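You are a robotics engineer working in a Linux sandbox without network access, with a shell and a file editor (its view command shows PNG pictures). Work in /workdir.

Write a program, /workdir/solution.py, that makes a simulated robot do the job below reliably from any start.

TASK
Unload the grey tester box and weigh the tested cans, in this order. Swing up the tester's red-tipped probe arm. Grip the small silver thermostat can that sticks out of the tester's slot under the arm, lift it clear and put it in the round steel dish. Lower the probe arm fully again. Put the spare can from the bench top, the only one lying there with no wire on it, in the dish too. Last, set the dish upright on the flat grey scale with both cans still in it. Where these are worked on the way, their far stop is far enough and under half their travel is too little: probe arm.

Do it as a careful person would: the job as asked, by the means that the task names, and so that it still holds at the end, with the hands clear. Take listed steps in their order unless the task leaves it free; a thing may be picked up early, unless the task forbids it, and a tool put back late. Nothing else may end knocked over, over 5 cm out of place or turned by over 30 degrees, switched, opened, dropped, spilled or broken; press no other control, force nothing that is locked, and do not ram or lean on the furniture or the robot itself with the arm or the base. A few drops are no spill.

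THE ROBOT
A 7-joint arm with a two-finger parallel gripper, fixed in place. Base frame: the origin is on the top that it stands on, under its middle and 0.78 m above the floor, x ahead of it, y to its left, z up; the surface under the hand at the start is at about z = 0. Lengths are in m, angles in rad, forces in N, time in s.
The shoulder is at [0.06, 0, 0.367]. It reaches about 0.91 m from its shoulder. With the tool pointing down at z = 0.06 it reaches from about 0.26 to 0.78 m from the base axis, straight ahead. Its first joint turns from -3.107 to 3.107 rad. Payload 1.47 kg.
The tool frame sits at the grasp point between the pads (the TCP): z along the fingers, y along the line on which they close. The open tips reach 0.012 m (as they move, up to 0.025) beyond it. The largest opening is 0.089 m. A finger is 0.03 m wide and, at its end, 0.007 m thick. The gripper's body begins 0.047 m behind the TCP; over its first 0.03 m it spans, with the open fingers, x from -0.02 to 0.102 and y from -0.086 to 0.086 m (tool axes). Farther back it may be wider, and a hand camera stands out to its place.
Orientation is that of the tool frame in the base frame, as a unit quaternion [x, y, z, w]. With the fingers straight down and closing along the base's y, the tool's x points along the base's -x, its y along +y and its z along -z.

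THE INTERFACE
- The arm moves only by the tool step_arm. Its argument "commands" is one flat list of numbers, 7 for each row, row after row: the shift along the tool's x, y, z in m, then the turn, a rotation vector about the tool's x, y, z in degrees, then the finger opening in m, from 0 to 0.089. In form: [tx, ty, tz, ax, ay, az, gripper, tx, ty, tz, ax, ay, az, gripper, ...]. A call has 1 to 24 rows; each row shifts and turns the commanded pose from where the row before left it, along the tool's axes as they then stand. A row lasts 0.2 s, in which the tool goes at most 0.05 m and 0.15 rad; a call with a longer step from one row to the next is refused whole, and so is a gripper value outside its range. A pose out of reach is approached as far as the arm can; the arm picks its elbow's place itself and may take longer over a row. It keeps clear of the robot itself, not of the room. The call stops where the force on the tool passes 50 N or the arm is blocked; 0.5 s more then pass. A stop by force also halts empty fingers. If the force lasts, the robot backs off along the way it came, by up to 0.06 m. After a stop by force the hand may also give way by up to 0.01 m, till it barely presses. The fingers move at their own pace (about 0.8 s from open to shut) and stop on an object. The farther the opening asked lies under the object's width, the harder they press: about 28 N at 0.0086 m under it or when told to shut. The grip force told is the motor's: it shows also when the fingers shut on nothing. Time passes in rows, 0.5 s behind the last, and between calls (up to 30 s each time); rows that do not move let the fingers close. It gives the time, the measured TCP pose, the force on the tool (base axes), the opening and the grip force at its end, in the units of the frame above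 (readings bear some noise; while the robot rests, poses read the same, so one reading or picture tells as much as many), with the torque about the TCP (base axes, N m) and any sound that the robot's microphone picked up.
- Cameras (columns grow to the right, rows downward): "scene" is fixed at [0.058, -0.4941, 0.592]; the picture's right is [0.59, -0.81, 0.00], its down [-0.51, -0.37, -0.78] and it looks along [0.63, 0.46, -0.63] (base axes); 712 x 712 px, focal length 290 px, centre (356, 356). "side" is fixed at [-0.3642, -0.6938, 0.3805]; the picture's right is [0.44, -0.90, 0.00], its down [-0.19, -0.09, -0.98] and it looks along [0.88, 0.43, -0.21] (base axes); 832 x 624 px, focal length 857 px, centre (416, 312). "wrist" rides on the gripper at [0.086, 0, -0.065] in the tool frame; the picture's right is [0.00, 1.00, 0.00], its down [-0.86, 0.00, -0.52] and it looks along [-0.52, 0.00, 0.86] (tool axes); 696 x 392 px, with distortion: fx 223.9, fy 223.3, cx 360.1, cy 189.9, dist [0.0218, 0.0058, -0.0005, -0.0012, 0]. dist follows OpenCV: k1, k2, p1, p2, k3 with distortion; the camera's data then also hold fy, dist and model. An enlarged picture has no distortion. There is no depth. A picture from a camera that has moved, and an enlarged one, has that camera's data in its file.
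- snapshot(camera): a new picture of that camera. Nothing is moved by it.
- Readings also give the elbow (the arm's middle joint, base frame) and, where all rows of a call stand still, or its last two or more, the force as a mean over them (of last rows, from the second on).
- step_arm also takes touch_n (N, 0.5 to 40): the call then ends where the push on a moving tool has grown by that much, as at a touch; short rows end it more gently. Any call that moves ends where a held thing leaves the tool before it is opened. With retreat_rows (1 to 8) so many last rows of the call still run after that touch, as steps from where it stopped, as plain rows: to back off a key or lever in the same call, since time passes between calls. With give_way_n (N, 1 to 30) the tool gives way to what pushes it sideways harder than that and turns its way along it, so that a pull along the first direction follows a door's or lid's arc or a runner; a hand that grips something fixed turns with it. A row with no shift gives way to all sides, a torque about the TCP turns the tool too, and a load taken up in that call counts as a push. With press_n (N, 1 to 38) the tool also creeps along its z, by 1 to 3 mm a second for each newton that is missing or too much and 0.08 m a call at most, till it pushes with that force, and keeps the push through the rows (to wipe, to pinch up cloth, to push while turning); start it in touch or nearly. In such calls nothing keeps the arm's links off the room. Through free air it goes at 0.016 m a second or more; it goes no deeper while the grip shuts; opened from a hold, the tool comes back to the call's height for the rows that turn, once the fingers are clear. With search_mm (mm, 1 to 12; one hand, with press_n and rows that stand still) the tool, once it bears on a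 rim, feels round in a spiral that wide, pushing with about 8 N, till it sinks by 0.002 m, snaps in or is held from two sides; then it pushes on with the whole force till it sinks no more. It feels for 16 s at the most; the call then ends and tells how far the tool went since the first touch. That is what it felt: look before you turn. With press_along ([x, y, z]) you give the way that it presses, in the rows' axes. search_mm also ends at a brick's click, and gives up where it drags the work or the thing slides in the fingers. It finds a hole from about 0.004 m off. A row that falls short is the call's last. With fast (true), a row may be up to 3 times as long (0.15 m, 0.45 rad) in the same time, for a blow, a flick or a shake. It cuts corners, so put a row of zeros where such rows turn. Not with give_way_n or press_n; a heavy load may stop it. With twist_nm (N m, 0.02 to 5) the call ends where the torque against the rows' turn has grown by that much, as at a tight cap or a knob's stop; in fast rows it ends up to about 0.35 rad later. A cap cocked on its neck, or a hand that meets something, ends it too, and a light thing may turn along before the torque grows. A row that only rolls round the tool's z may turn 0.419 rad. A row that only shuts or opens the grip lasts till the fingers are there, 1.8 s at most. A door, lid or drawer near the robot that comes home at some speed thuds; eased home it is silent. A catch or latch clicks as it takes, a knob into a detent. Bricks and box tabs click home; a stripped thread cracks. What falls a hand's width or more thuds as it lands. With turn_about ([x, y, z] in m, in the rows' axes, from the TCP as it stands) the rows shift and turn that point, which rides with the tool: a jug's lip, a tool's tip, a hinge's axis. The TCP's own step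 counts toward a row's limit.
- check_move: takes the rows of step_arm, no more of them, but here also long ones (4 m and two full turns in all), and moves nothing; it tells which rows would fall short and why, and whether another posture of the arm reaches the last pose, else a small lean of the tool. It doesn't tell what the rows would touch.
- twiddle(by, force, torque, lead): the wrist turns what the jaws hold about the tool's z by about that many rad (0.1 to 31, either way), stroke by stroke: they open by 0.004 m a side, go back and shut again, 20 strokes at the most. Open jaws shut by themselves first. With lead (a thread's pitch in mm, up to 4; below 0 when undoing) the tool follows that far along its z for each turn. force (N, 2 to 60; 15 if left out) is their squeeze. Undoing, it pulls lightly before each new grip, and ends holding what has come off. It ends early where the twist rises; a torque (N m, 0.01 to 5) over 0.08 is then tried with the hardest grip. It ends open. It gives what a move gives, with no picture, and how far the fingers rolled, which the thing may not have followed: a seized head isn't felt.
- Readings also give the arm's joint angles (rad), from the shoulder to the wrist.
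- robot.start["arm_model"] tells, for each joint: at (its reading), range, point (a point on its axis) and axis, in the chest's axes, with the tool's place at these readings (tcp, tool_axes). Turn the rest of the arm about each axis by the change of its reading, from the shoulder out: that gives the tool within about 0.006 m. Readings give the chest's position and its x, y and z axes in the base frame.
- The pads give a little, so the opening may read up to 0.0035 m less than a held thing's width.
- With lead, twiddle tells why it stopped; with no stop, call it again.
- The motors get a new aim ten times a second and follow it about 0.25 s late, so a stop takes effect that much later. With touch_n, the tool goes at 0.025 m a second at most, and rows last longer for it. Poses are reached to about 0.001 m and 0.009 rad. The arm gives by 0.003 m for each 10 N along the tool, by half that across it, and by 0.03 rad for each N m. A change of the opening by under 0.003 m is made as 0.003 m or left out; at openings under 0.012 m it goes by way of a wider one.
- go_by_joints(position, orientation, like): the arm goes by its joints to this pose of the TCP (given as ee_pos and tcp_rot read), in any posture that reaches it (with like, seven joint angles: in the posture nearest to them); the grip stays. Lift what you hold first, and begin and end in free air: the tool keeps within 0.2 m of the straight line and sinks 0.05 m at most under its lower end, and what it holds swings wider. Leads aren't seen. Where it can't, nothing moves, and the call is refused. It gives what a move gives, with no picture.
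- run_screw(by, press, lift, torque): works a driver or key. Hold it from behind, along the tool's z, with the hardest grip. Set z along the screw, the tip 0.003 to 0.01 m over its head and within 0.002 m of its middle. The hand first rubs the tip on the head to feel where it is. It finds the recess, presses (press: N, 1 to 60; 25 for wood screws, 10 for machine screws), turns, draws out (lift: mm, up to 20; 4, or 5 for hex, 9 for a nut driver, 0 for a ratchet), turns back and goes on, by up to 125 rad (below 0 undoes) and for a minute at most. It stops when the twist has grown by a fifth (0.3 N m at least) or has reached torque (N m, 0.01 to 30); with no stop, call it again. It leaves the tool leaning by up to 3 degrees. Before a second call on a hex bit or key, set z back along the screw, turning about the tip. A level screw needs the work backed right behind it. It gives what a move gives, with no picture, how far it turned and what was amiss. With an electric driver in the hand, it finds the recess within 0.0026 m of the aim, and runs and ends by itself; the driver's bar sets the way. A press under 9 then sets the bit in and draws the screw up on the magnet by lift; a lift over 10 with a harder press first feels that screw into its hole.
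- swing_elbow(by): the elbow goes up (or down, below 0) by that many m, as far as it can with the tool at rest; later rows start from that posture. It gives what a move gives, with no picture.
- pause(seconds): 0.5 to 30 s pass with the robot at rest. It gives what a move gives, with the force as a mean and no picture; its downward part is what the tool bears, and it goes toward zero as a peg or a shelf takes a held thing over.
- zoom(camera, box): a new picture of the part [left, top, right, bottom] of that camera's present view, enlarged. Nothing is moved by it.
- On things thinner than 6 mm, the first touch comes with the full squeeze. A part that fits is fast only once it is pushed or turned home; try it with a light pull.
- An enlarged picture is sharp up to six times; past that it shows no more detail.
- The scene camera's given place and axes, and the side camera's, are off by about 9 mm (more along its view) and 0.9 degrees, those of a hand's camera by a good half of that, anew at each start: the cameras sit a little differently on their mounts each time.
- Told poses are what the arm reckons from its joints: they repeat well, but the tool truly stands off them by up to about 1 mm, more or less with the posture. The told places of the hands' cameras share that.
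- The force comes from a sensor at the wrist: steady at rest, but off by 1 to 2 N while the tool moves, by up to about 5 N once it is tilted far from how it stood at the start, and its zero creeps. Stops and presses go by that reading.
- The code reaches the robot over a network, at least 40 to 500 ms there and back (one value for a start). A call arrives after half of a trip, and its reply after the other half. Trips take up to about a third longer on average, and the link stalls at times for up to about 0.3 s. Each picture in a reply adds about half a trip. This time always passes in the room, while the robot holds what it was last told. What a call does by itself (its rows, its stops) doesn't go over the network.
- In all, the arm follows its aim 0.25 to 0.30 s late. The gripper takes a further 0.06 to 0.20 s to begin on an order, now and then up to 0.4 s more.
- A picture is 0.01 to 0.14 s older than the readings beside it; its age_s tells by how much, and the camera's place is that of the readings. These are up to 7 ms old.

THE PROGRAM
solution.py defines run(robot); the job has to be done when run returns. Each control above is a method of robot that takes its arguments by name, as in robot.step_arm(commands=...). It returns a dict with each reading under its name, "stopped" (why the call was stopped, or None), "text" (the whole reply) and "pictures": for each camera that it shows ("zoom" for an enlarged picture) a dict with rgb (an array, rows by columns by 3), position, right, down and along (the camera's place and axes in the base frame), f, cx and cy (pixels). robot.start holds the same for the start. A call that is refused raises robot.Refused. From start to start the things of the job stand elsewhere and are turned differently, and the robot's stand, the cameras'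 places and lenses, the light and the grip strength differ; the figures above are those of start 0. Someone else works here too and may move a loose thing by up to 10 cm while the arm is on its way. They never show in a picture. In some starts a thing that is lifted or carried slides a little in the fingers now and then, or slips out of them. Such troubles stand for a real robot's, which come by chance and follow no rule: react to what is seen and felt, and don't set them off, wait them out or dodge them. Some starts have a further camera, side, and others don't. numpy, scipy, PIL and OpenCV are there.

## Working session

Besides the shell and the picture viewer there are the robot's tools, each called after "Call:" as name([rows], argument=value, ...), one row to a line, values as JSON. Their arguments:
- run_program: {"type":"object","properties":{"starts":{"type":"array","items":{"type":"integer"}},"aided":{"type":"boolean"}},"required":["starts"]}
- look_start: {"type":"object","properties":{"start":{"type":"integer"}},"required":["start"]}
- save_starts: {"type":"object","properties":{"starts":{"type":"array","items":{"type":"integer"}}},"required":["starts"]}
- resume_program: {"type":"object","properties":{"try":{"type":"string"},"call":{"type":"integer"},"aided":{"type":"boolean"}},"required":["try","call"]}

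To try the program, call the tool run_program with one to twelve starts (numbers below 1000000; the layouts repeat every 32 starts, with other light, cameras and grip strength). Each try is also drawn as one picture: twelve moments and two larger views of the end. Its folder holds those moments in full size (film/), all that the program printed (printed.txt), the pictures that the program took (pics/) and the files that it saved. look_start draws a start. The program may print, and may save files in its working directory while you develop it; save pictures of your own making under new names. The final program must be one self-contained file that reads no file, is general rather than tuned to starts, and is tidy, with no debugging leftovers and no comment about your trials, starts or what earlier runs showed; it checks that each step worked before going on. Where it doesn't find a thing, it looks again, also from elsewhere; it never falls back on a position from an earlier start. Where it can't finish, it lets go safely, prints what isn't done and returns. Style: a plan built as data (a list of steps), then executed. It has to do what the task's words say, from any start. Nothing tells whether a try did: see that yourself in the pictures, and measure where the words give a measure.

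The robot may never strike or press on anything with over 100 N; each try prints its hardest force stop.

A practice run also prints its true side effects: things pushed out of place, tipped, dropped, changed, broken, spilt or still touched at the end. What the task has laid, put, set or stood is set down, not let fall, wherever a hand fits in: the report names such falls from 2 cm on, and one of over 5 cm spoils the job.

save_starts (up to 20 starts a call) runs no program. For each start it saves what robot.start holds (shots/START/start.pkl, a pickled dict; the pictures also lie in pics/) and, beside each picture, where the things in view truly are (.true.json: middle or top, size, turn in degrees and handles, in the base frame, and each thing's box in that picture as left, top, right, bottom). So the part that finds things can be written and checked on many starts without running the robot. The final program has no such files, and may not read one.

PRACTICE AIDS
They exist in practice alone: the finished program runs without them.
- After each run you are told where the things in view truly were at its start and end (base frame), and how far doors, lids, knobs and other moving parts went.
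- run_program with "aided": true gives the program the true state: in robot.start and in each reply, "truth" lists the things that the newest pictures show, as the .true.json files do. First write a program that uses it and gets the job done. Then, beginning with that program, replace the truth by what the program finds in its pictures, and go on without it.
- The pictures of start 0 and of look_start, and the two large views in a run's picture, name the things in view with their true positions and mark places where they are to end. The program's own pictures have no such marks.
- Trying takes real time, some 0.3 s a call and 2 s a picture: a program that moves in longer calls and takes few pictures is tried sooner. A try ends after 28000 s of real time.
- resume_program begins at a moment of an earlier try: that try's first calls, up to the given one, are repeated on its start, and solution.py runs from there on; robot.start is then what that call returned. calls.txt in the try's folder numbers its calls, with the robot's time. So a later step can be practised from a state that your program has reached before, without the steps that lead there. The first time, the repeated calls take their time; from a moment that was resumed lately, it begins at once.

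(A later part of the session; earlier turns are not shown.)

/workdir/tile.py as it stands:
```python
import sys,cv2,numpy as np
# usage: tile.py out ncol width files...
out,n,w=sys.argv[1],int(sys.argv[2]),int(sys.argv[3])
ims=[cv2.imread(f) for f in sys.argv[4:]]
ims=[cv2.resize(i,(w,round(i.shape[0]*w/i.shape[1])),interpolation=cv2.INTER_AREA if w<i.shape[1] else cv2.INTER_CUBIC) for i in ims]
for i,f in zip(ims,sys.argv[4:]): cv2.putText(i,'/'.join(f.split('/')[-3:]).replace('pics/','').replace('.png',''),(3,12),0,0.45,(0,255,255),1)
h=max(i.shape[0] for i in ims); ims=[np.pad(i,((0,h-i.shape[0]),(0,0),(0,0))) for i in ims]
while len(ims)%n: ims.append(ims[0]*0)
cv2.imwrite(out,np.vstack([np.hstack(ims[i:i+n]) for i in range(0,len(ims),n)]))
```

Call:
run_program(starts=[0,5,6], aided=true)

```text
start 0: the program ran to its end; ended at 49 s after 42 calls; force stops 0; side effects: none; picture: runs/007_start0/film.png
truly, at the start (base frame, m): probe arm middle [0.651, -0.375, 0.081], turned to -3.0 degrees (shut -3.0, open 100.0); thermostat can middle [0.651, -0.361, 0.06], turned -45.0 degrees; steel parts dish middle [0.491, -0.428, 0.021], turned -127.0 degrees; thermostat can middle [0.248, -0.127, 0.009], turned -10.0 degrees; counting scale pan top [0.593, -0.588, 0.018], turned -45.0 degrees; red parts bin middle [0.484, 0.144, 0.063], turned -45.0 degrees; thermostat middle [0.394, -0.05, 0.009], turned 54.0 degrees; thermostat middle [0.443, -0.051, 0.009], turned 37.0 degrees; sleeve offcut middle [0.315, 0.159, 0.002], turned -57.0 degrees; lead wire middle [0.282, 0.116, 0.002]; bench lamp middle [0.22, 0.305, 0.228], turned -45.0 degrees; sleeve offcut middle [0.291, 0.199, 0.002], turned -87.0 degrees; lead wire middle [0.232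, 0.044, 0.002]; thermostat middle [0.407, -0.111, 0.009], turned 46.0 degrees; thermostat middle [0.352, -0.109, 0.009], turned 52.0 degrees; lead wire middle [0.221, 0.106, 0.002]
truly, at the end (base frame, m): probe arm middle [0.651, -0.375, 0.081], turned to -3.0 degrees (shut -3.0, open 100.0); thermostat can middle [0.651, -0.361, 0.06], turned -45.0 degrees; steel parts dish middle [0.491, -0.428, 0.021], turned -127.0 degrees; thermostat can middle [0.248, -0.127, 0.009], turned -10.0 degrees; counting scale pan top [0.593, -0.588, 0.018], turned -45.0 degrees; test key middle [0.682, -0.428, 0.055], slid to -0.0 (shut 0.0, open 0.004); tester power switch middle [0.707, -0.467, 0.058], slid to 0.0 (shut 0.0, open 0.018); counting scale middle [0.58, -0.601, 0.009], turned -45.0 degrees; counting scale tare button middle [0.558, -0.701, 0.019], slid to -0.0 (shut 0.0, open 0.002); marker pen middle [0.774, -0.52, 0.009], turned 45.0 degrees; sleeve middle [0.518, -0.218, 0.005], turned -137.0 degrees; sleeve middle [0.514, -0.211, 0.007], turned -8.0 degrees; sleeve middle [0.479, -0.201, 0.019], turned -28.0 degrees; sleeve middle [0.462, -0.198, 0.008], turned -122.0 degrees; sleeve middle [0.448, -0.204, 0.006], turned 59.0 degrees; sleeve middle [0.526, -0.183, 0.005], turned -139.0 degrees
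truly, parts that move: probe arm turns from -3 (shut) to 100 (open) degrees: -3 at the start, -3 to -3 on the way, -3 at the end; top left small parts cabinet drawer slides from 0 (shut) to 125 (open) mm: 0 at the start, 0 to 0 on the way, 0 at the end; test key slides from 0 (shut) to 4 (open) mm: -0 at the start, -0 to -0 on the way, -0 at the end; tester power switch slides from 0 (shut) to 18 (open) mm: 0 at the start, 0 to 0 on the way, 0 at the end; second left small parts cabinet drawer slides from 0 (shut) to 125 (open) mm: 0 at the start, 0 to 0 on the way, 0 at the end; counting scale tare button slides from 0 (shut) to 2 (open) mm: -0 at the start, -0 to -0 on the way, -0 at the end

start 5: the program ran to its end; ended at 48 s after 40 calls; force stops 0; side effects: none; picture: runs/007_start5/film.png
truly, at the start (base frame, m): probe arm middle [0.525, 0.195, 0.081], turned to -3.0 degrees (shut -3.0, open 100.0); thermostat can middle [0.506, 0.232, 0.059], turned -162.0 degrees; steel parts dish middle [0.363, -0.014, 0.021], turned 117.0 degrees; thermostat can middle [0.336, 0.114, 0.009], turned 91.0 degrees; counting scale pan top [0.67, -0.051, 0.018], turned 0.0 degrees; test key middle [0.585, 0.18, 0.055], slid to -0.0 (shut 0.0, open 0.004); tester power switch middle [0.63, 0.17, 0.058], slid to 0.0 (shut 0.0, open 0.018); counting scale middle [0.67, -0.069, 0.009], turned 0.0 degrees; sleeve middle [0.281, 0.197, 0.019], turned 17.0 degrees; sleeve middle [0.321, 0.212, 0.005], turned -92.0 degrees; sleeve middle [0.261, 0.173, 0.006], turned 104.0 degrees; sleeve middle [0.313, 0.214, 0.007], turned 37.0 degrees; sleeve middle [0.267, 0.187, 0.008], turned -77.0 degrees; sleeve middle [0.272, 0.218, 0.011], turned 113.0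 degrees; counting scale tare button middle [0.725, -0.155, 0.019], slid to -0.0 (shut 0.0, open 0.002); sleeve middle [0.257, 0.204, 0.002], turned -111.0 degrees
truly, at the end (base frame, m): probe arm middle [0.525, 0.195, 0.081], turned to -3.0 degrees (shut -3.0, open 100.0); thermostat can middle [0.506, 0.232, 0.059], turned -162.0 degrees; steel parts dish middle [0.363, -0.014, 0.021], turned 117.0 degrees; thermostat can middle [0.336, 0.114, 0.009], turned 91.0 degrees; counting scale pan top [0.67, -0.051, 0.018], turned 0.0 degrees; counting scale middle [0.67, -0.069, 0.009], turned 0.0 degrees; tester power switch middle [0.63, 0.17, 0.058], slid to 0.0 (shut 0.0, open 0.018); test key middle [0.585, 0.18, 0.055], slid to -0.0 (shut 0.0, open 0.004); counting scale tare button middle [0.725, -0.155, 0.019], slid to -0.0 (shut 0.0, open 0.002); marker pen middle [0.75, 0.126, 0.009], turned 90.0 degrees; insulating tape middle [0.74, 0.256, 0.01], turned 0.0 degrees
truly, parts that move: probe arm turns from -3 (shut) to 100 (open) degrees: -3 at the start, -3 to -3 on the way, -3 at the end; test key slides from 0 (shut) to 4 (open) mm: -0 at the start, -0 to -0 on the way, -0 at the end; tester power switch slides from 0 (shut) to 18 (open) mm: 0 at the start, 0 to 0 on the way, 0 at the end; counting scale tare button slides from 0 (shut) to 2 (open) mm: -0 at the start, -0 to -0 on the way, -0 at the end; top left small parts cabinet drawer slides from 0 (shut) to 125 (open) mm: 0 at the start, 0 to 0 on the way, 0 at the end; top third small parts cabinet drawer slides from 0 (shut) to 125 (open) mm: 0 at the start, 0 to 0 on the way, 0 at the end; second left small parts cabinet drawer slides from 0 (shut) to 125 (open) mm: 0 at the start, 0 to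 0 on the way, 0 at the end; second second small parts cabinet drawer slides from 0 (shut) to 125 (open) mm: 0 at the start, 0 to 0 on the way, 0 at the end

start 6: the program ran to its end; ended at 50 s after 42 calls; force stops 0; side effects: none; picture: runs/007_start6/film.png
truly, at the start (base frame, m): probe arm middle [0.625, 0.195, 0.081], turned to -3.0 degrees (shut -3.0, open 100.0); thermostat can middle [0.615, 0.205, 0.06], turned 0.0 degrees; steel parts dish middle [0.495, -0.051, 0.021], turned -12.0 degrees; thermostat can middle [0.24, 0.046, 0.009], turned -61.0 degrees; counting scale pan top [0.729, 0.003, 0.018], turned 0.0 degrees; thermostat middle [0.259, 0.135, 0.009], turned 92.0 degrees; thermostat middle [0.226, 0.173, 0.009], turned 97.0 degrees; lead wire middle [0.025, 0.129, 0.002]; lead wire middle [-0.007, 0.159, 0.002]; lead wire middle [0.033, 0.195, 0.002]; thermostat middle [0.266, 0.209, 0.009], turned 91.0 degrees; thermostat middle [0.214, 0.243, 0.009], turned 99.0 degrees; sleeve middle [0.361, 0.173, 0.006], turned 104.0 degrees; sleeve middle [0.339, 0.197, 0.002], turned 62.0 degrees; thermostat middle [0.249, 0.277, 0.009], turned 82.0 degrees; lead wire middle [-0.019, 0.232, 0.002]
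truly, at the end (base frame, m): probe arm middle [0.625, 0.195, 0.081], turned to -3.0 degrees (shut -3.0, open 100.0); thermostat can middle [0.615, 0.205, 0.06], turned 0.0 degrees; steel parts dish middle [0.495, -0.051, 0.021], turned -12.0 degrees; thermostat can middle [0.24, 0.046, 0.009], turned -61.0 degrees; counting scale pan top [0.729, 0.003, 0.018], turned 0.0 degrees; tester power switch middle [0.73, 0.17, 0.058], slid to 0.0 (shut 0.0, open 0.018); test key middle [0.685, 0.18, 0.055], slid to -0.0 (shut 0.0, open 0.004); counting scale middle [0.729, -0.015, 0.009], turned 0.0 degrees; counting scale tare button middle [0.784, -0.101, 0.019], slid to -0.0 (shut 0.0, open 0.002); marker pen middle [0.809, 0.18, 0.009], turned 90.0 degrees; sleeve middle [0.421, 0.212, 0.005], turned -92.0 degrees; sleeve middle [0.413, 0.214, 0.007], turned 37.0 degrees; insulating tape middle [0.799, 0.31, 0.01], turned 0.0 degrees; sleeve middle [0.381, 0.197, 0.019], turned 17.0 degrees; thermostat can middle [0.729, 0.432, 0.167], turned -25.0 degrees; sleeve middle [0.367, 0.187, 0.008], turned -77.0 degrees
truly, parts that move: probe arm turns from -3 (shut) to 100 (open) degrees: -3 at the start, -3 to -3 on the way, -3 at the end; top left small parts cabinet drawer slides from 0 (shut) to 125 (open) mm: 0 at the start, 0 to 0 on the way, 0 at the end; top second small parts cabinet drawer slides from 0 (shut) to 125 (open) mm: 0 at the start, 0 to 0 on the way, 0 at the end; second left small parts cabinet drawer slides from 0 (shut) to 125 (open) mm: 0 at the start, 0 to 0 on the way, 0 at the end; test key slides from 0 (shut) to 4 (open) mm: -0 at the start, -0 to -0 on the way, -0 at the end; tester power switch slides from 0 (shut) to 18 (open) mm: 0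 at the start, 0 to 0 on the way, 0 at the end; counting scale tare button slides from 0 (shut) to 2 (open) mm: -0 at the start, -0 to -0 on the way, -0 at the end
```

```bash
cd /workdir; ls runs/007_start5; cat runs/007*/printed.txt | cut -c1-330; python3 tile.py v/a.jpg 4 490 runs/007_start5/pics/*zoom.png
```

```text
calls.txt
data.pkl
film
film.png
pics
printed.txt
solution.py
```

View /workdir/v/a.jpg

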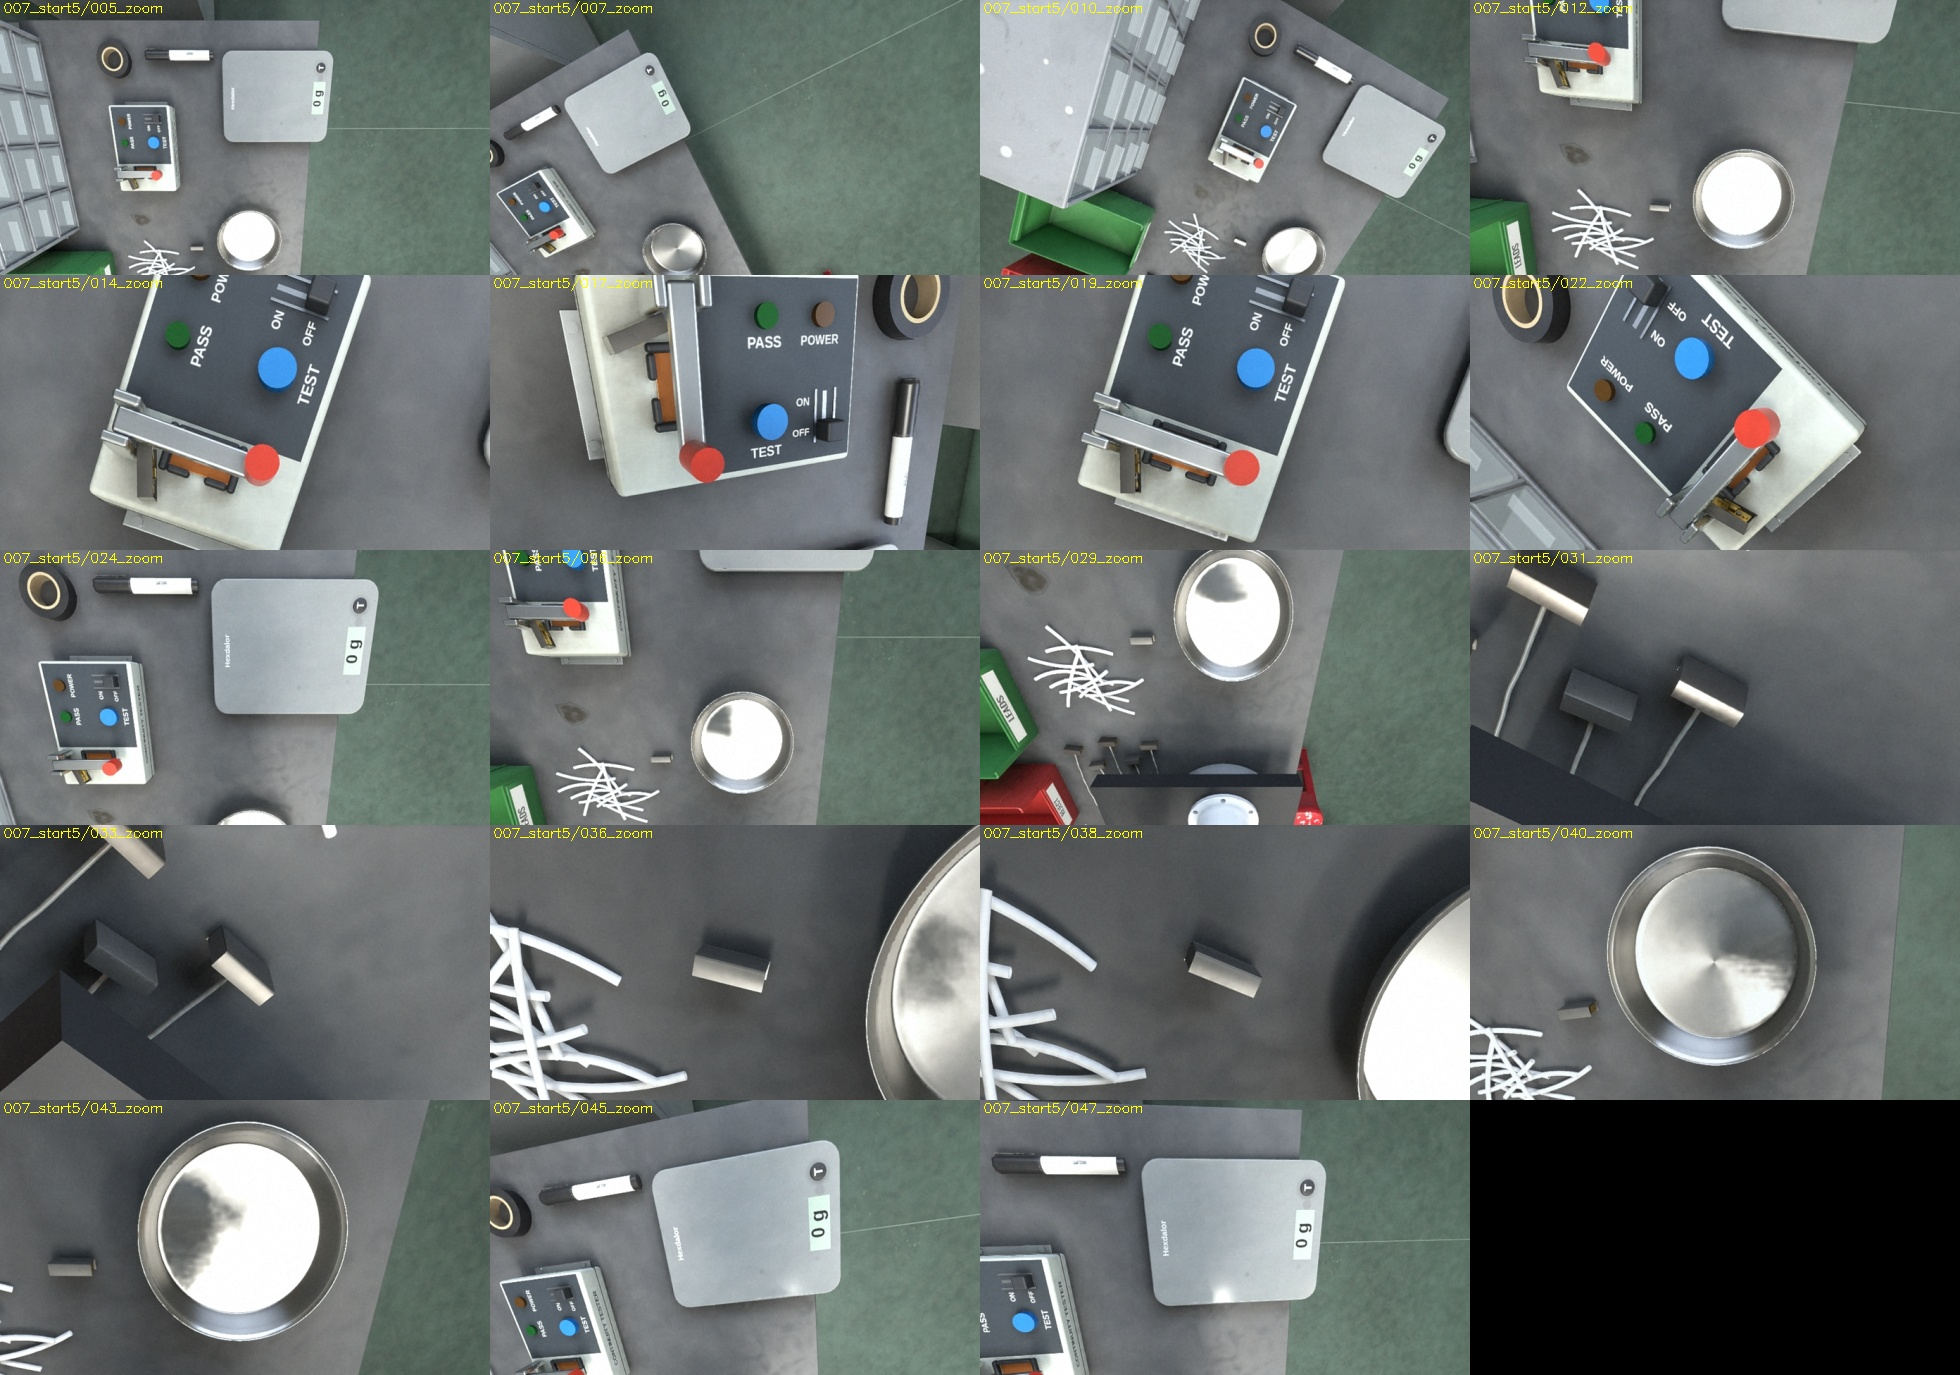

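Call:
run_program(starts=[2,3,4,11,15,16], aided=true)

```text
start 2: the program ran to its end; ended at 55 s after 42 calls; force stops 0; side effects: none; picture: runs/008_start2/film.png
truly, at the start (base frame, m): probe arm middle [0.58, -0.304, 0.081], turned to -3.0 degrees (shut -3.0, open 100.0); thermostat can middle [0.58, -0.29, 0.06], turned -45.0 degrees; steel parts dish middle [0.336, -0.426, 0.021], turned -45.0 degrees; thermostat can middle [0.178, -0.165, 0.009], turned -18.0 degrees; counting scale pan top [0.511, -0.506, 0.018], turned -45.0 degrees; thermostat middle [0.279, -0.087, 0.009], turned 47.0 degrees; sleeve middle [0.378, -0.133, 0.006], turned 59.0 degrees
truly, at the end (base frame, m): probe arm middle [0.58, -0.304, 0.081], turned to -3.0 degrees (shut -3.0, open 100.0); thermostat can middle [0.58, -0.29, 0.06], turned -45.0 degrees; steel parts dish middle [0.336, -0.426, 0.021], turned -45.0 degrees; thermostat can middle [0.178, -0.165, 0.009], turned -18.0 degrees; counting scale pan top [0.511, -0.506, 0.018], turned -45.0 degrees; test key middle [0.612, -0.357, 0.055], slid to -0.0 (shut 0.0, open 0.004); tester power switch middle [0.637, -0.396, 0.058], slid to 0.0 (shut 0.0, open 0.018); counting scale middle [0.498, -0.519, 0.009], turned -45.0 degrees; counting scale tare button middle [0.476, -0.619, 0.019], slid to -0.0 (shut 0.0, open 0.002); marker pen middle [0.692, -0.437, 0.009], turned 45.0 degrees; sleeve middle [0.448, -0.147, 0.005], turned -137.0 degrees; sleeve middle [0.444, -0.14, 0.007], turned -8.0 degrees; sleeve middle [0.409, -0.13, 0.019], turned -28.0 degrees; insulating tape middle [0.777, -0.338, 0.01], turned -45.0 degrees; sleeve middle [0.391, -0.127, 0.008], turned -122.0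 degrees; sleeve middle [0.378, -0.133, 0.006], turned 59.0 degrees
truly, parts that move: probe arm turns from -3 (shut) to 100 (open) degrees: -3 at the start, -3 to -3 on the way, -3 at the end; top left small parts cabinet drawer slides from 0 (shut) to 125 (open) mm: 0 at the start, 0 to 0 on the way, 0 at the end; top second small parts cabinet drawer slides from 0 (shut) to 125 (open) mm: 0 at the start, 0 to 0 on the way, 0 at the end; second left small parts cabinet drawer slides from 0 (shut) to 125 (open) mm: 0 at the start, 0 to 0 on the way, 0 at the end; test key slides from 0 (shut) to 4 (open) mm: -0 at the start, -0 to -0 on the way, -0 at the end; tester power switch slides from 0 (shut) to 18 (open) mm: 0 at the start, 0 to 0 on the way, 0 at the end; counting scale tare button slides from 0 (shut) to 2 (open) mm: -0 at the start, -0 to -0 on the way, -0 at the end

start 3: the program ran to its end; ended at 55 s after 40 calls; force stops 0; side effects: none; picture: runs/008_start3/film.png
truly, at the start (base frame, m): probe arm middle [0.525, 0.245, 0.081], turned to -3.0 degrees (shut -3.0, open 100.0); thermostat can middle [0.515, 0.255, 0.06], turned 0.0 degrees; steel parts dish middle [0.355, 0.026, 0.021], turned -110.0 degrees; thermostat can middle [0.201, 0.092, 0.009], turned 161.0 degrees; counting scale pan top [0.711, 0.053, 0.018], turned 0.0 degrees; test key middle [0.585, 0.23, 0.055], slid to -0.0 (shut 0.0, open 0.004); tester power switch middle [0.63, 0.22, 0.058], slid to 0.0 (shut 0.0, open 0.018); sleeve middle [0.281, 0.247, 0.019], turned 17.0 degrees; sleeve middle [0.321, 0.262, 0.005], turned -92.0 degrees; sleeve middle [0.313, 0.264, 0.007], turned 37.0 degrees
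truly, at the end (base frame, m): probe arm middle [0.525, 0.245, 0.081], turned to -3.0 degrees (shut -3.0, open 100.0); thermostat can middle [0.515, 0.255, 0.06], turned 0.0 degrees; steel parts dish middle [0.355, 0.026, 0.021], turned -110.0 degrees; thermostat can middle [0.201, 0.092, 0.009], turned 161.0 degrees; counting scale pan top [0.711, 0.053, 0.018], turned 0.0 degrees; tester power switch middle [0.63, 0.22, 0.058], slid to 0.0 (shut 0.0, open 0.018); test key middle [0.585, 0.23, 0.055], slid to -0.0 (shut 0.0, open 0.004); counting scale middle [0.711, 0.035, 0.009], turned 0.0 degrees; counting scale tare button middle [0.766, -0.051, 0.019], slid to -0.0 (shut 0.0, open 0.002); marker pen middle [0.791, 0.23, 0.009], turned 90.0 degrees; insulating tape middle [0.781, 0.36, 0.01], turned 0.0 degrees; thermostat can middle [0.629, 0.482, 0.167], turned -25.0 degrees; rubber stamp middle [1.01, 0.26, 0.159], turned 0.0 degrees
truly, parts that move: probe arm turns from -3 (shut) to 100 (open) degrees: -3 at the start, -3 to -3 on the way, -3 at the end; test key slides from 0 (shut) to 4 (open) mm: -0 at the start, -0 to -0 on the way, -0 at the end; tester power switch slides from 0 (shut) to 18 (open) mm: 0 at the start, 0 to 0 on the way, 0 at the end; top left small parts cabinet drawer slides from 0 (shut) to 125 (open) mm: 0 at the start, 0 to 0 on the way, 0 at the end; top second small parts cabinet drawer slides from 0 (shut) to 125 (open) mm: 0 at the start, 0 to 0 on the way, 0 at the end; top third small parts cabinet drawer slides from 0 (shut) to 125 (open) mm: 0 at the start, 0 to 0 on the way, 0 at the end; counting scale tare button slides from 0 (shut) to 2 (open) mm: -0 at the start, -0 to -0 on the way, -0 at the end

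start 4: the program ran to its end; ended at 61 s after 44 calls; force stops 0; side effects: none; picture: runs/008_start4/film.png
truly, at the start (base frame, m): probe arm middle [0.775, 0.245, 0.081], turned to -3.0 degrees (shut -3.0, open 100.0); thermostat can middle [0.765, 0.255, 0.06], turned 0.0 degrees; steel parts dish middle [0.599, -0.014, 0.021], turned 156.0 degrees; thermostat can middle [0.371, -0.026, 0.009], turned -25.0 degrees; counting scale pan top [0.847, 0.053, 0.018], turned 0.0 degrees; thermostat middle [0.409, 0.185, 0.009], turned 92.0 degrees
truly, at the end (base frame, m): probe arm middle [0.775, 0.245, 0.081], turned to -3.0 degrees (shut -3.0, open 100.0); thermostat can middle [0.765, 0.255, 0.06], turned 0.0 degrees; steel parts dish middle [0.599, -0.014, 0.021], turned 156.0 degrees; thermostat can middle [0.371, -0.026, 0.009], turned -25.0 degrees; counting scale pan top [0.847, 0.053, 0.018], turned 0.0 degrees; counting scale middle [0.847, 0.035, 0.009], turned 0.0 degrees; test key middle [0.835, 0.23, 0.055], slid to -0.0 (shut 0.0, open 0.004); tester power switch middle [0.88, 0.22, 0.058], slid to 0.0 (shut 0.0, open 0.018); counting scale tare button middle [0.902, -0.051, 0.019], slid to -0.0 (shut 0.0, open 0.002); marker pen middle [0.927, 0.23, 0.009], turned 90.0 degrees; sleeve middle [0.571, 0.262, 0.005], turned -92.0 degrees; sleeve middle [0.531, 0.247, 0.019], turned 17.0 degrees; sleeve middle [0.563, 0.264, 0.007], turned 37.0 degrees; sleeve middle [0.517, 0.237, 0.008], turned -77.0 degrees; sleeve middle [0.511, 0.223, 0.006], turned 104.0 degrees; sleeve middle [0.522, 0.268, 0.011], turned 113.0 degrees
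truly, parts that move: probe arm turns from -3 (shut) to 100 (open) degrees: -3 at the start, -3 to -3 on the way, -3 at the end; test key slides from 0 (shut) to 4 (open) mm: -0 at the start, -0 to -0 on the way, -0 at the end; tester power switch slides from 0 (shut) to 18 (open) mm: 0 at the start, 0 to 0 on the way, 0 at the end; top left small parts cabinet drawer slides from 0 (shut) to 125 (open) mm: 0 at the start, 0 to 0 on the way, 0 at the end; counting scale tare button slides from 0 (shut) to 2 (open) mm: -0 at the start, -0 to -0 on the way, -0 at the end

start 11: the program ran to its end; ended at 69 s after 40 calls; force stops 0; side effects: none; picture: runs/008_start11/film.png
truly, at the start (base frame, m): probe arm middle [0.525, 0.245, 0.081], turned to -3.0 degrees (shut -3.0, open 100.0); thermostat can middle [0.515, 0.255, 0.06], turned 0.0 degrees; steel parts dish middle [0.302, -0.034, 0.021], turned -167.0 degrees; thermostat can middle [0.535, 0.13, 0.009], turned -25.0 degrees; counting scale pan top [0.67, 0.093, 0.018], turned 0.0 degrees; test key middle [0.585, 0.23, 0.055], slid to -0.0 (shut 0.0, open 0.004); counting scale middle [0.67, 0.075, 0.009], turned 0.0 degrees; tester power switch middle [0.63, 0.22, 0.058], slid to 0.0 (shut 0.0, open 0.018); counting scale tare button middle [0.725, -0.011, 0.019], slid to -0.0 (shut 0.0, open 0.002); sleeve middle [0.321, 0.262, 0.005], turned -92.0 degrees; sleeve middle [0.281, 0.247, 0.019], turned 17.0 degrees; sleeve middle [0.313, 0.264, 0.007], turned 37.0 degrees; sleeve middle [0.261, 0.223, 0.006], turned 104.0 degrees; sleeve middle [0.267, 0.237, 0.008], turned -77.0 degrees; sleeve middle [0.272, 0.268, 0.011], turned 113.0 degrees
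truly, at the end (base frame, m): probe arm middle [0.525, 0.245, 0.081], turned to -3.0 degrees (shut -3.0, open 100.0); thermostat can middle [0.515, 0.255, 0.06], turned 0.0 degrees; steel parts dish middle [0.302, -0.034, 0.021], turned -167.0 degrees; thermostat can middle [0.535, 0.13, 0.009], turned -25.0 degrees; counting scale pan top [0.67, 0.093, 0.018], turned 0.0 degrees; tester power switch middle [0.63, 0.22, 0.058], slid to 0.0 (shut 0.0, open 0.018); test key middle [0.585, 0.23, 0.055], slid to -0.0 (shut 0.0, open 0.004); counting scale middle [0.67, 0.075, 0.009], turned 0.0 degrees; counting scale tare button middle [0.725, -0.011, 0.019], slid to -0.0 (shut 0.0, open 0.002); marker pen middle [0.75, 0.27, 0.009], turned 90.0 degrees; thermostat can middle [0.629, 0.482, 0.167], turned -25.0 degrees; sleeve middle [0.321, 0.262, 0.005], turned -92.0 degrees; top third small parts cabinet drawer middle [0.629, 0.525, 0.248], slid to 0.0 (shut 0.0, open 0.125); insulating tape middle [0.74, 0.4, 0.01], turned 0.0 degrees; top second small parts cabinet drawer middle [0.532, 0.525, 0.248], slid to 0.0 (shut 0.0, open 0.125); sleeve middle [0.313, 0.264, 0.007], turned 37.0 degrees
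truly, parts that move: probe arm turns from -3 (shut) to 100 (open) degrees: -3 at the start, -3 to -3 on the way, -3 at the end; test key slides from 0 (shut) to 4 (open) mm: -0 at the start, -0 to -0 on the way, -0 at the end; tester power switch slides from 0 (shut) to 18 (open) mm: 0 at the start, 0 to 0 on the way, 0 at the end; counting scale tare button slides from 0 (shut) to 2 (open) mm: -0 at the start, -0 to -0 on the way, -0 at the end; top left small parts cabinet drawer slides from 0 (shut) to 125 (open) mm: 0 at the start, 0 to 0 on the way, 0 at the end; top second small parts cabinet drawer slides from 0 (shut) to 125 (open) mm: 0 at the start, 0 to 0 on the way, 0 at the end; top third small parts cabinet drawer slides from 0 (shut) to 125 (open) mm: 0 at the start, 0 to 0 on the way, 0 at the end

start 15: the program ran to its end; ended at 45 s after 40 calls; force stops 0; side effects: none; picture: runs/008_start15/film.png
truly, at the start (base frame, m): probe arm middle [0.575, 0.245, 0.081], turned to -3.0 degrees (shut -3.0, open 100.0); thermostat can middle [0.565, 0.255, 0.06], turned 0.0 degrees; steel parts dish middle [0.505, 0.101, 0.021], turned 101.0 degrees; thermostat can middle [0.342, -0.047, 0.009], turned 41.0 degrees; counting scale pan top [0.72, 0.078, 0.018], turned 0.0 degrees; test key middle [0.635, 0.23, 0.055], slid to -0.0 (shut 0.0, open 0.004); tester power switch middle [0.68, 0.22, 0.058], slid to 0.0 (shut 0.0, open 0.018); counting scale middle [0.72, 0.06, 0.009], turned 0.0 degrees; sleeve middle [0.331, 0.247, 0.019], turned 17.0 degrees; sleeve middle [0.311, 0.223, 0.006], turned 104.0 degrees; sleeve middle [0.371, 0.262, 0.005], turned -92.0 degrees; sleeve middle [0.317, 0.237, 0.008], turned -77.0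 degrees; sleeve middle [0.363, 0.264, 0.007], turned 37.0 degrees
truly, at the end (base frame, m): probe arm middle [0.575, 0.245, 0.081], turned to -3.0 degrees (shut -3.0, open 100.0); thermostat can middle [0.565, 0.255, 0.06], turned 0.0 degrees; steel parts dish middle [0.505, 0.101, 0.021], turned 101.0 degrees; thermostat can middle [0.342, -0.047, 0.009], turned 41.0 degrees; counting scale pan top [0.72, 0.078, 0.018], turned 0.0 degrees; tester power switch middle [0.68, 0.22, 0.058], slid to 0.0 (shut 0.0, open 0.018); test key middle [0.635, 0.23, 0.055], slid to -0.0 (shut 0.0, open 0.004); counting scale middle [0.72, 0.06, 0.009], turned 0.0 degrees; counting scale tare button middle [0.775, -0.026, 0.019], slid to -0.0 (shut 0.0, open 0.002); marker pen middle [0.8, 0.255, 0.009], turned 90.0 degrees; insulating tape middle [0.79, 0.385, 0.01], turned 0.0 degrees; sleeve middle [0.371, 0.262, 0.005], turned -92.0 degrees; sleeve middle [0.363, 0.264, 0.007], turned 37.0 degrees; top third small parts cabinet drawer middle [0.679, 0.525, 0.248], slid to 0.0 (shut 0.0, open 0.125); top second small parts cabinet drawer middle [0.582, 0.525, 0.248], slid to 0.0 (shut 0.0, open 0.125); sleeve middle [0.331, 0.247, 0.019], turned 17.0 degrees
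truly, parts that move: probe arm turns from -3 (shut) to 100 (open) degrees: -3 at the start, -3 to -3 on the way, -3 at the end; test key slides from 0 (shut) to 4 (open) mm: -0 at the start, -0 to -0 on the way, -0 at the end; tester power switch slides from 0 (shut) to 18 (open) mm: 0 at the start, 0 to 0 on the way, 0 at the end; top left small parts cabinet drawer slides from 0 (shut) to 125 (open) mm: 0 at the start, 0 to 0 on the way, 0 at the end; top second small parts cabinet drawer slides from 0 (shut) to 125 (open) mm: 0 at the start, 0 to 0 on the way, 0 at the end; counting scale tare button slides from 0 (shut) to 2 (open) mm: -0 at the start, -0 to -0 on the way, -0 at the end; top third small parts cabinet drawer slides from 0 (shut) to 125 (open) mm: 0 at the start, 0 to 0 on the way, 0 at the end

start 16: the program ran to its end; ended at 45 s after 40 calls; force stops 0; side effects: none; picture: runs/008_start16/film.png
truly, at the start (base frame, m): probe arm middle [0.575, 0.245, 0.081], turned to -3.0 degrees (shut -3.0, open 100.0); thermostat can middle [0.565, 0.255, 0.06], turned 0.0 degrees; steel parts dish middle [0.469, 0.045, 0.021], turned 171.0 degrees; thermostat can middle [0.407, -0.083, 0.009], turned -91.0 degrees; counting scale pan top [0.655, 0.053, 0.018], turned 0.0 degrees; top left small parts cabinet drawer middle [0.484, 0.525, 0.248], slid to 0.0 (shut 0.0, open 0.125); second left small parts cabinet drawer middle [0.484, 0.525, 0.175], slid to 0.0 (shut 0.0, open 0.125); green parts bin middle [0.3, 0.494, 0.063], turned 0.0 degrees; sleeve middle [0.327, 0.285, 0.009], turned -29.0 degrees; thermostat middle [0.199, 0.327, 0.009], turned 82.0 degrees; sleeve middle [0.331, 0.247, 0.019], turned 17.0 degrees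; sleeve middle [0.322, 0.268, 0.011], turned 113.0 degrees; sleeve middle [0.334, 0.293, 0.006], turned -92.0 degrees; sleeve middle [0.324, 0.273, 0.006], turned -89.0 degrees; sleeve middle [0.351, 0.293, 0.005], turned -94.0 degrees; thermostat middle [0.216, 0.259, 0.009], turned 91.0 degrees
truly, at the end (base frame, m): probe arm middle [0.575, 0.245, 0.081], turned to -3.0 degrees (shut -3.0, open 100.0); thermostat can middle [0.565, 0.255, 0.06], turned 0.0 degrees; steel parts dish middle [0.469, 0.045, 0.021], turned 171.0 degrees; thermostat can middle [0.407, -0.083, 0.009], turned -91.0 degrees; counting scale pan top [0.655, 0.053, 0.018], turned 0.0 degrees; test key middle [0.635, 0.23, 0.055], slid to -0.0 (shut 0.0, open 0.004); counting scale middle [0.655, 0.035, 0.009], turned 0.0 degrees; tester power switch middle [0.68, 0.22, 0.058], slid to 0.0 (shut 0.0, open 0.018); counting scale tare button middle [0.71, -0.051, 0.019], slid to -0.0 (shut 0.0, open 0.002); marker pen middle [0.735, 0.23, 0.009], turned 90.0 degrees; sleeve middle [0.371, 0.262, 0.005], turned -92.0 degrees; sleeve middle [0.363, 0.264, 0.007], turned 37.0 degrees; sleeve middle [0.331, 0.247, 0.019], turned 17.0 degrees; sleeve middle [0.317, 0.237, 0.008], turned -77.0 degrees; sleeve middle [0.311, 0.223, 0.006], turned 104.0 degrees; insulating tape middle [0.725, 0.36, 0.01], turned 0.0 degrees
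truly, parts that move: probe arm turns from -3 (shut) to 100 (open) degrees: -3 at the start, -3 to -3 on the way, -3 at the end; top left small parts cabinet drawer slides from 0 (shut) to 125 (open) mm: 0 at the start, 0 to 0 on the way, 0 at the end; second left small parts cabinet drawer slides from 0 (shut) to 125 (open) mm: 0 at the start, 0 to 0 on the way, 0 at the end; top second small parts cabinet drawer slides from 0 (shut) to 125 (open) mm: 0 at the start, 0 to 0 on the way, 0 at the end; test key slides from 0 (shut) to 4 (open) mm: -0 at the start, -0 to -0 on the way, -0 at the end; tester power switch slides from 0 (shut) to 18 (open) mm: 0 at the start, 0 to 0 on the way, 0 at the end; counting scale tare button slides from 0 (shut) to 2 (open) mm: -0 at the start, -0 to -0 on the way, -0 at the end
```

```bash
cd /workdir; cat runs/008*/printed.txt | cut -c1-300; cat > data.py <<'E'
import pickle,glob,cv2,numpy as np
def load(pat='runs/00[78]_*'):
    D={}
    for f in sorted(glob.glob(pat+'/data.pkl')):
        d=pickle.load(open(f,'rb'))
        for v in d['views']: v['rgb']=cv2.imdecode(v.pop('png'),1)
        D[f.split('/')[1]]=d
    return D
def T(d,name): return [t for t in d['truth'] if t['name']==name]
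def sheet(ims,n,out,w=None):
    ims=[i if i.ndim==3 else np.dstack([i]*3) for i in ims]
    if w: ims=[cv2.resize(i,(w,round(i.shape[0]*w/i.shape[1])),interpolation=cv2.INTER_AREA) for i in ims]
    h=max(i.shape[0] for i in ims); W=max(i.shape[1] for i in ims); ims=[np.pad(i,((0,h-i.shape[0]),(0,W-i.shape[1]),(0,0))) for i in ims]
    while len(ims)%n: ims.append(ims[0]*0)
    cv2.imwrite(out,np.vstack([np.hstack(ims[i:i+n]) for i in range(0,len(ims),n)])[...,::-1].astype(np.uint8))
E
python3 -c "
from data import *
D=load(); ims=[]
for k,d in D.items():
    if k.endswith('t5'): continue
    g=lambda t:[v['rgb'] for v in d['views'] if v['tag']==t]
    ims+=[g('survey')[0],g('calib')[1],g('scan')[-1],g('spare')[0],g('dish')[0]]
sheet(ims,5,'v/a.jpg',390)
"
```

```text
(no output)
```

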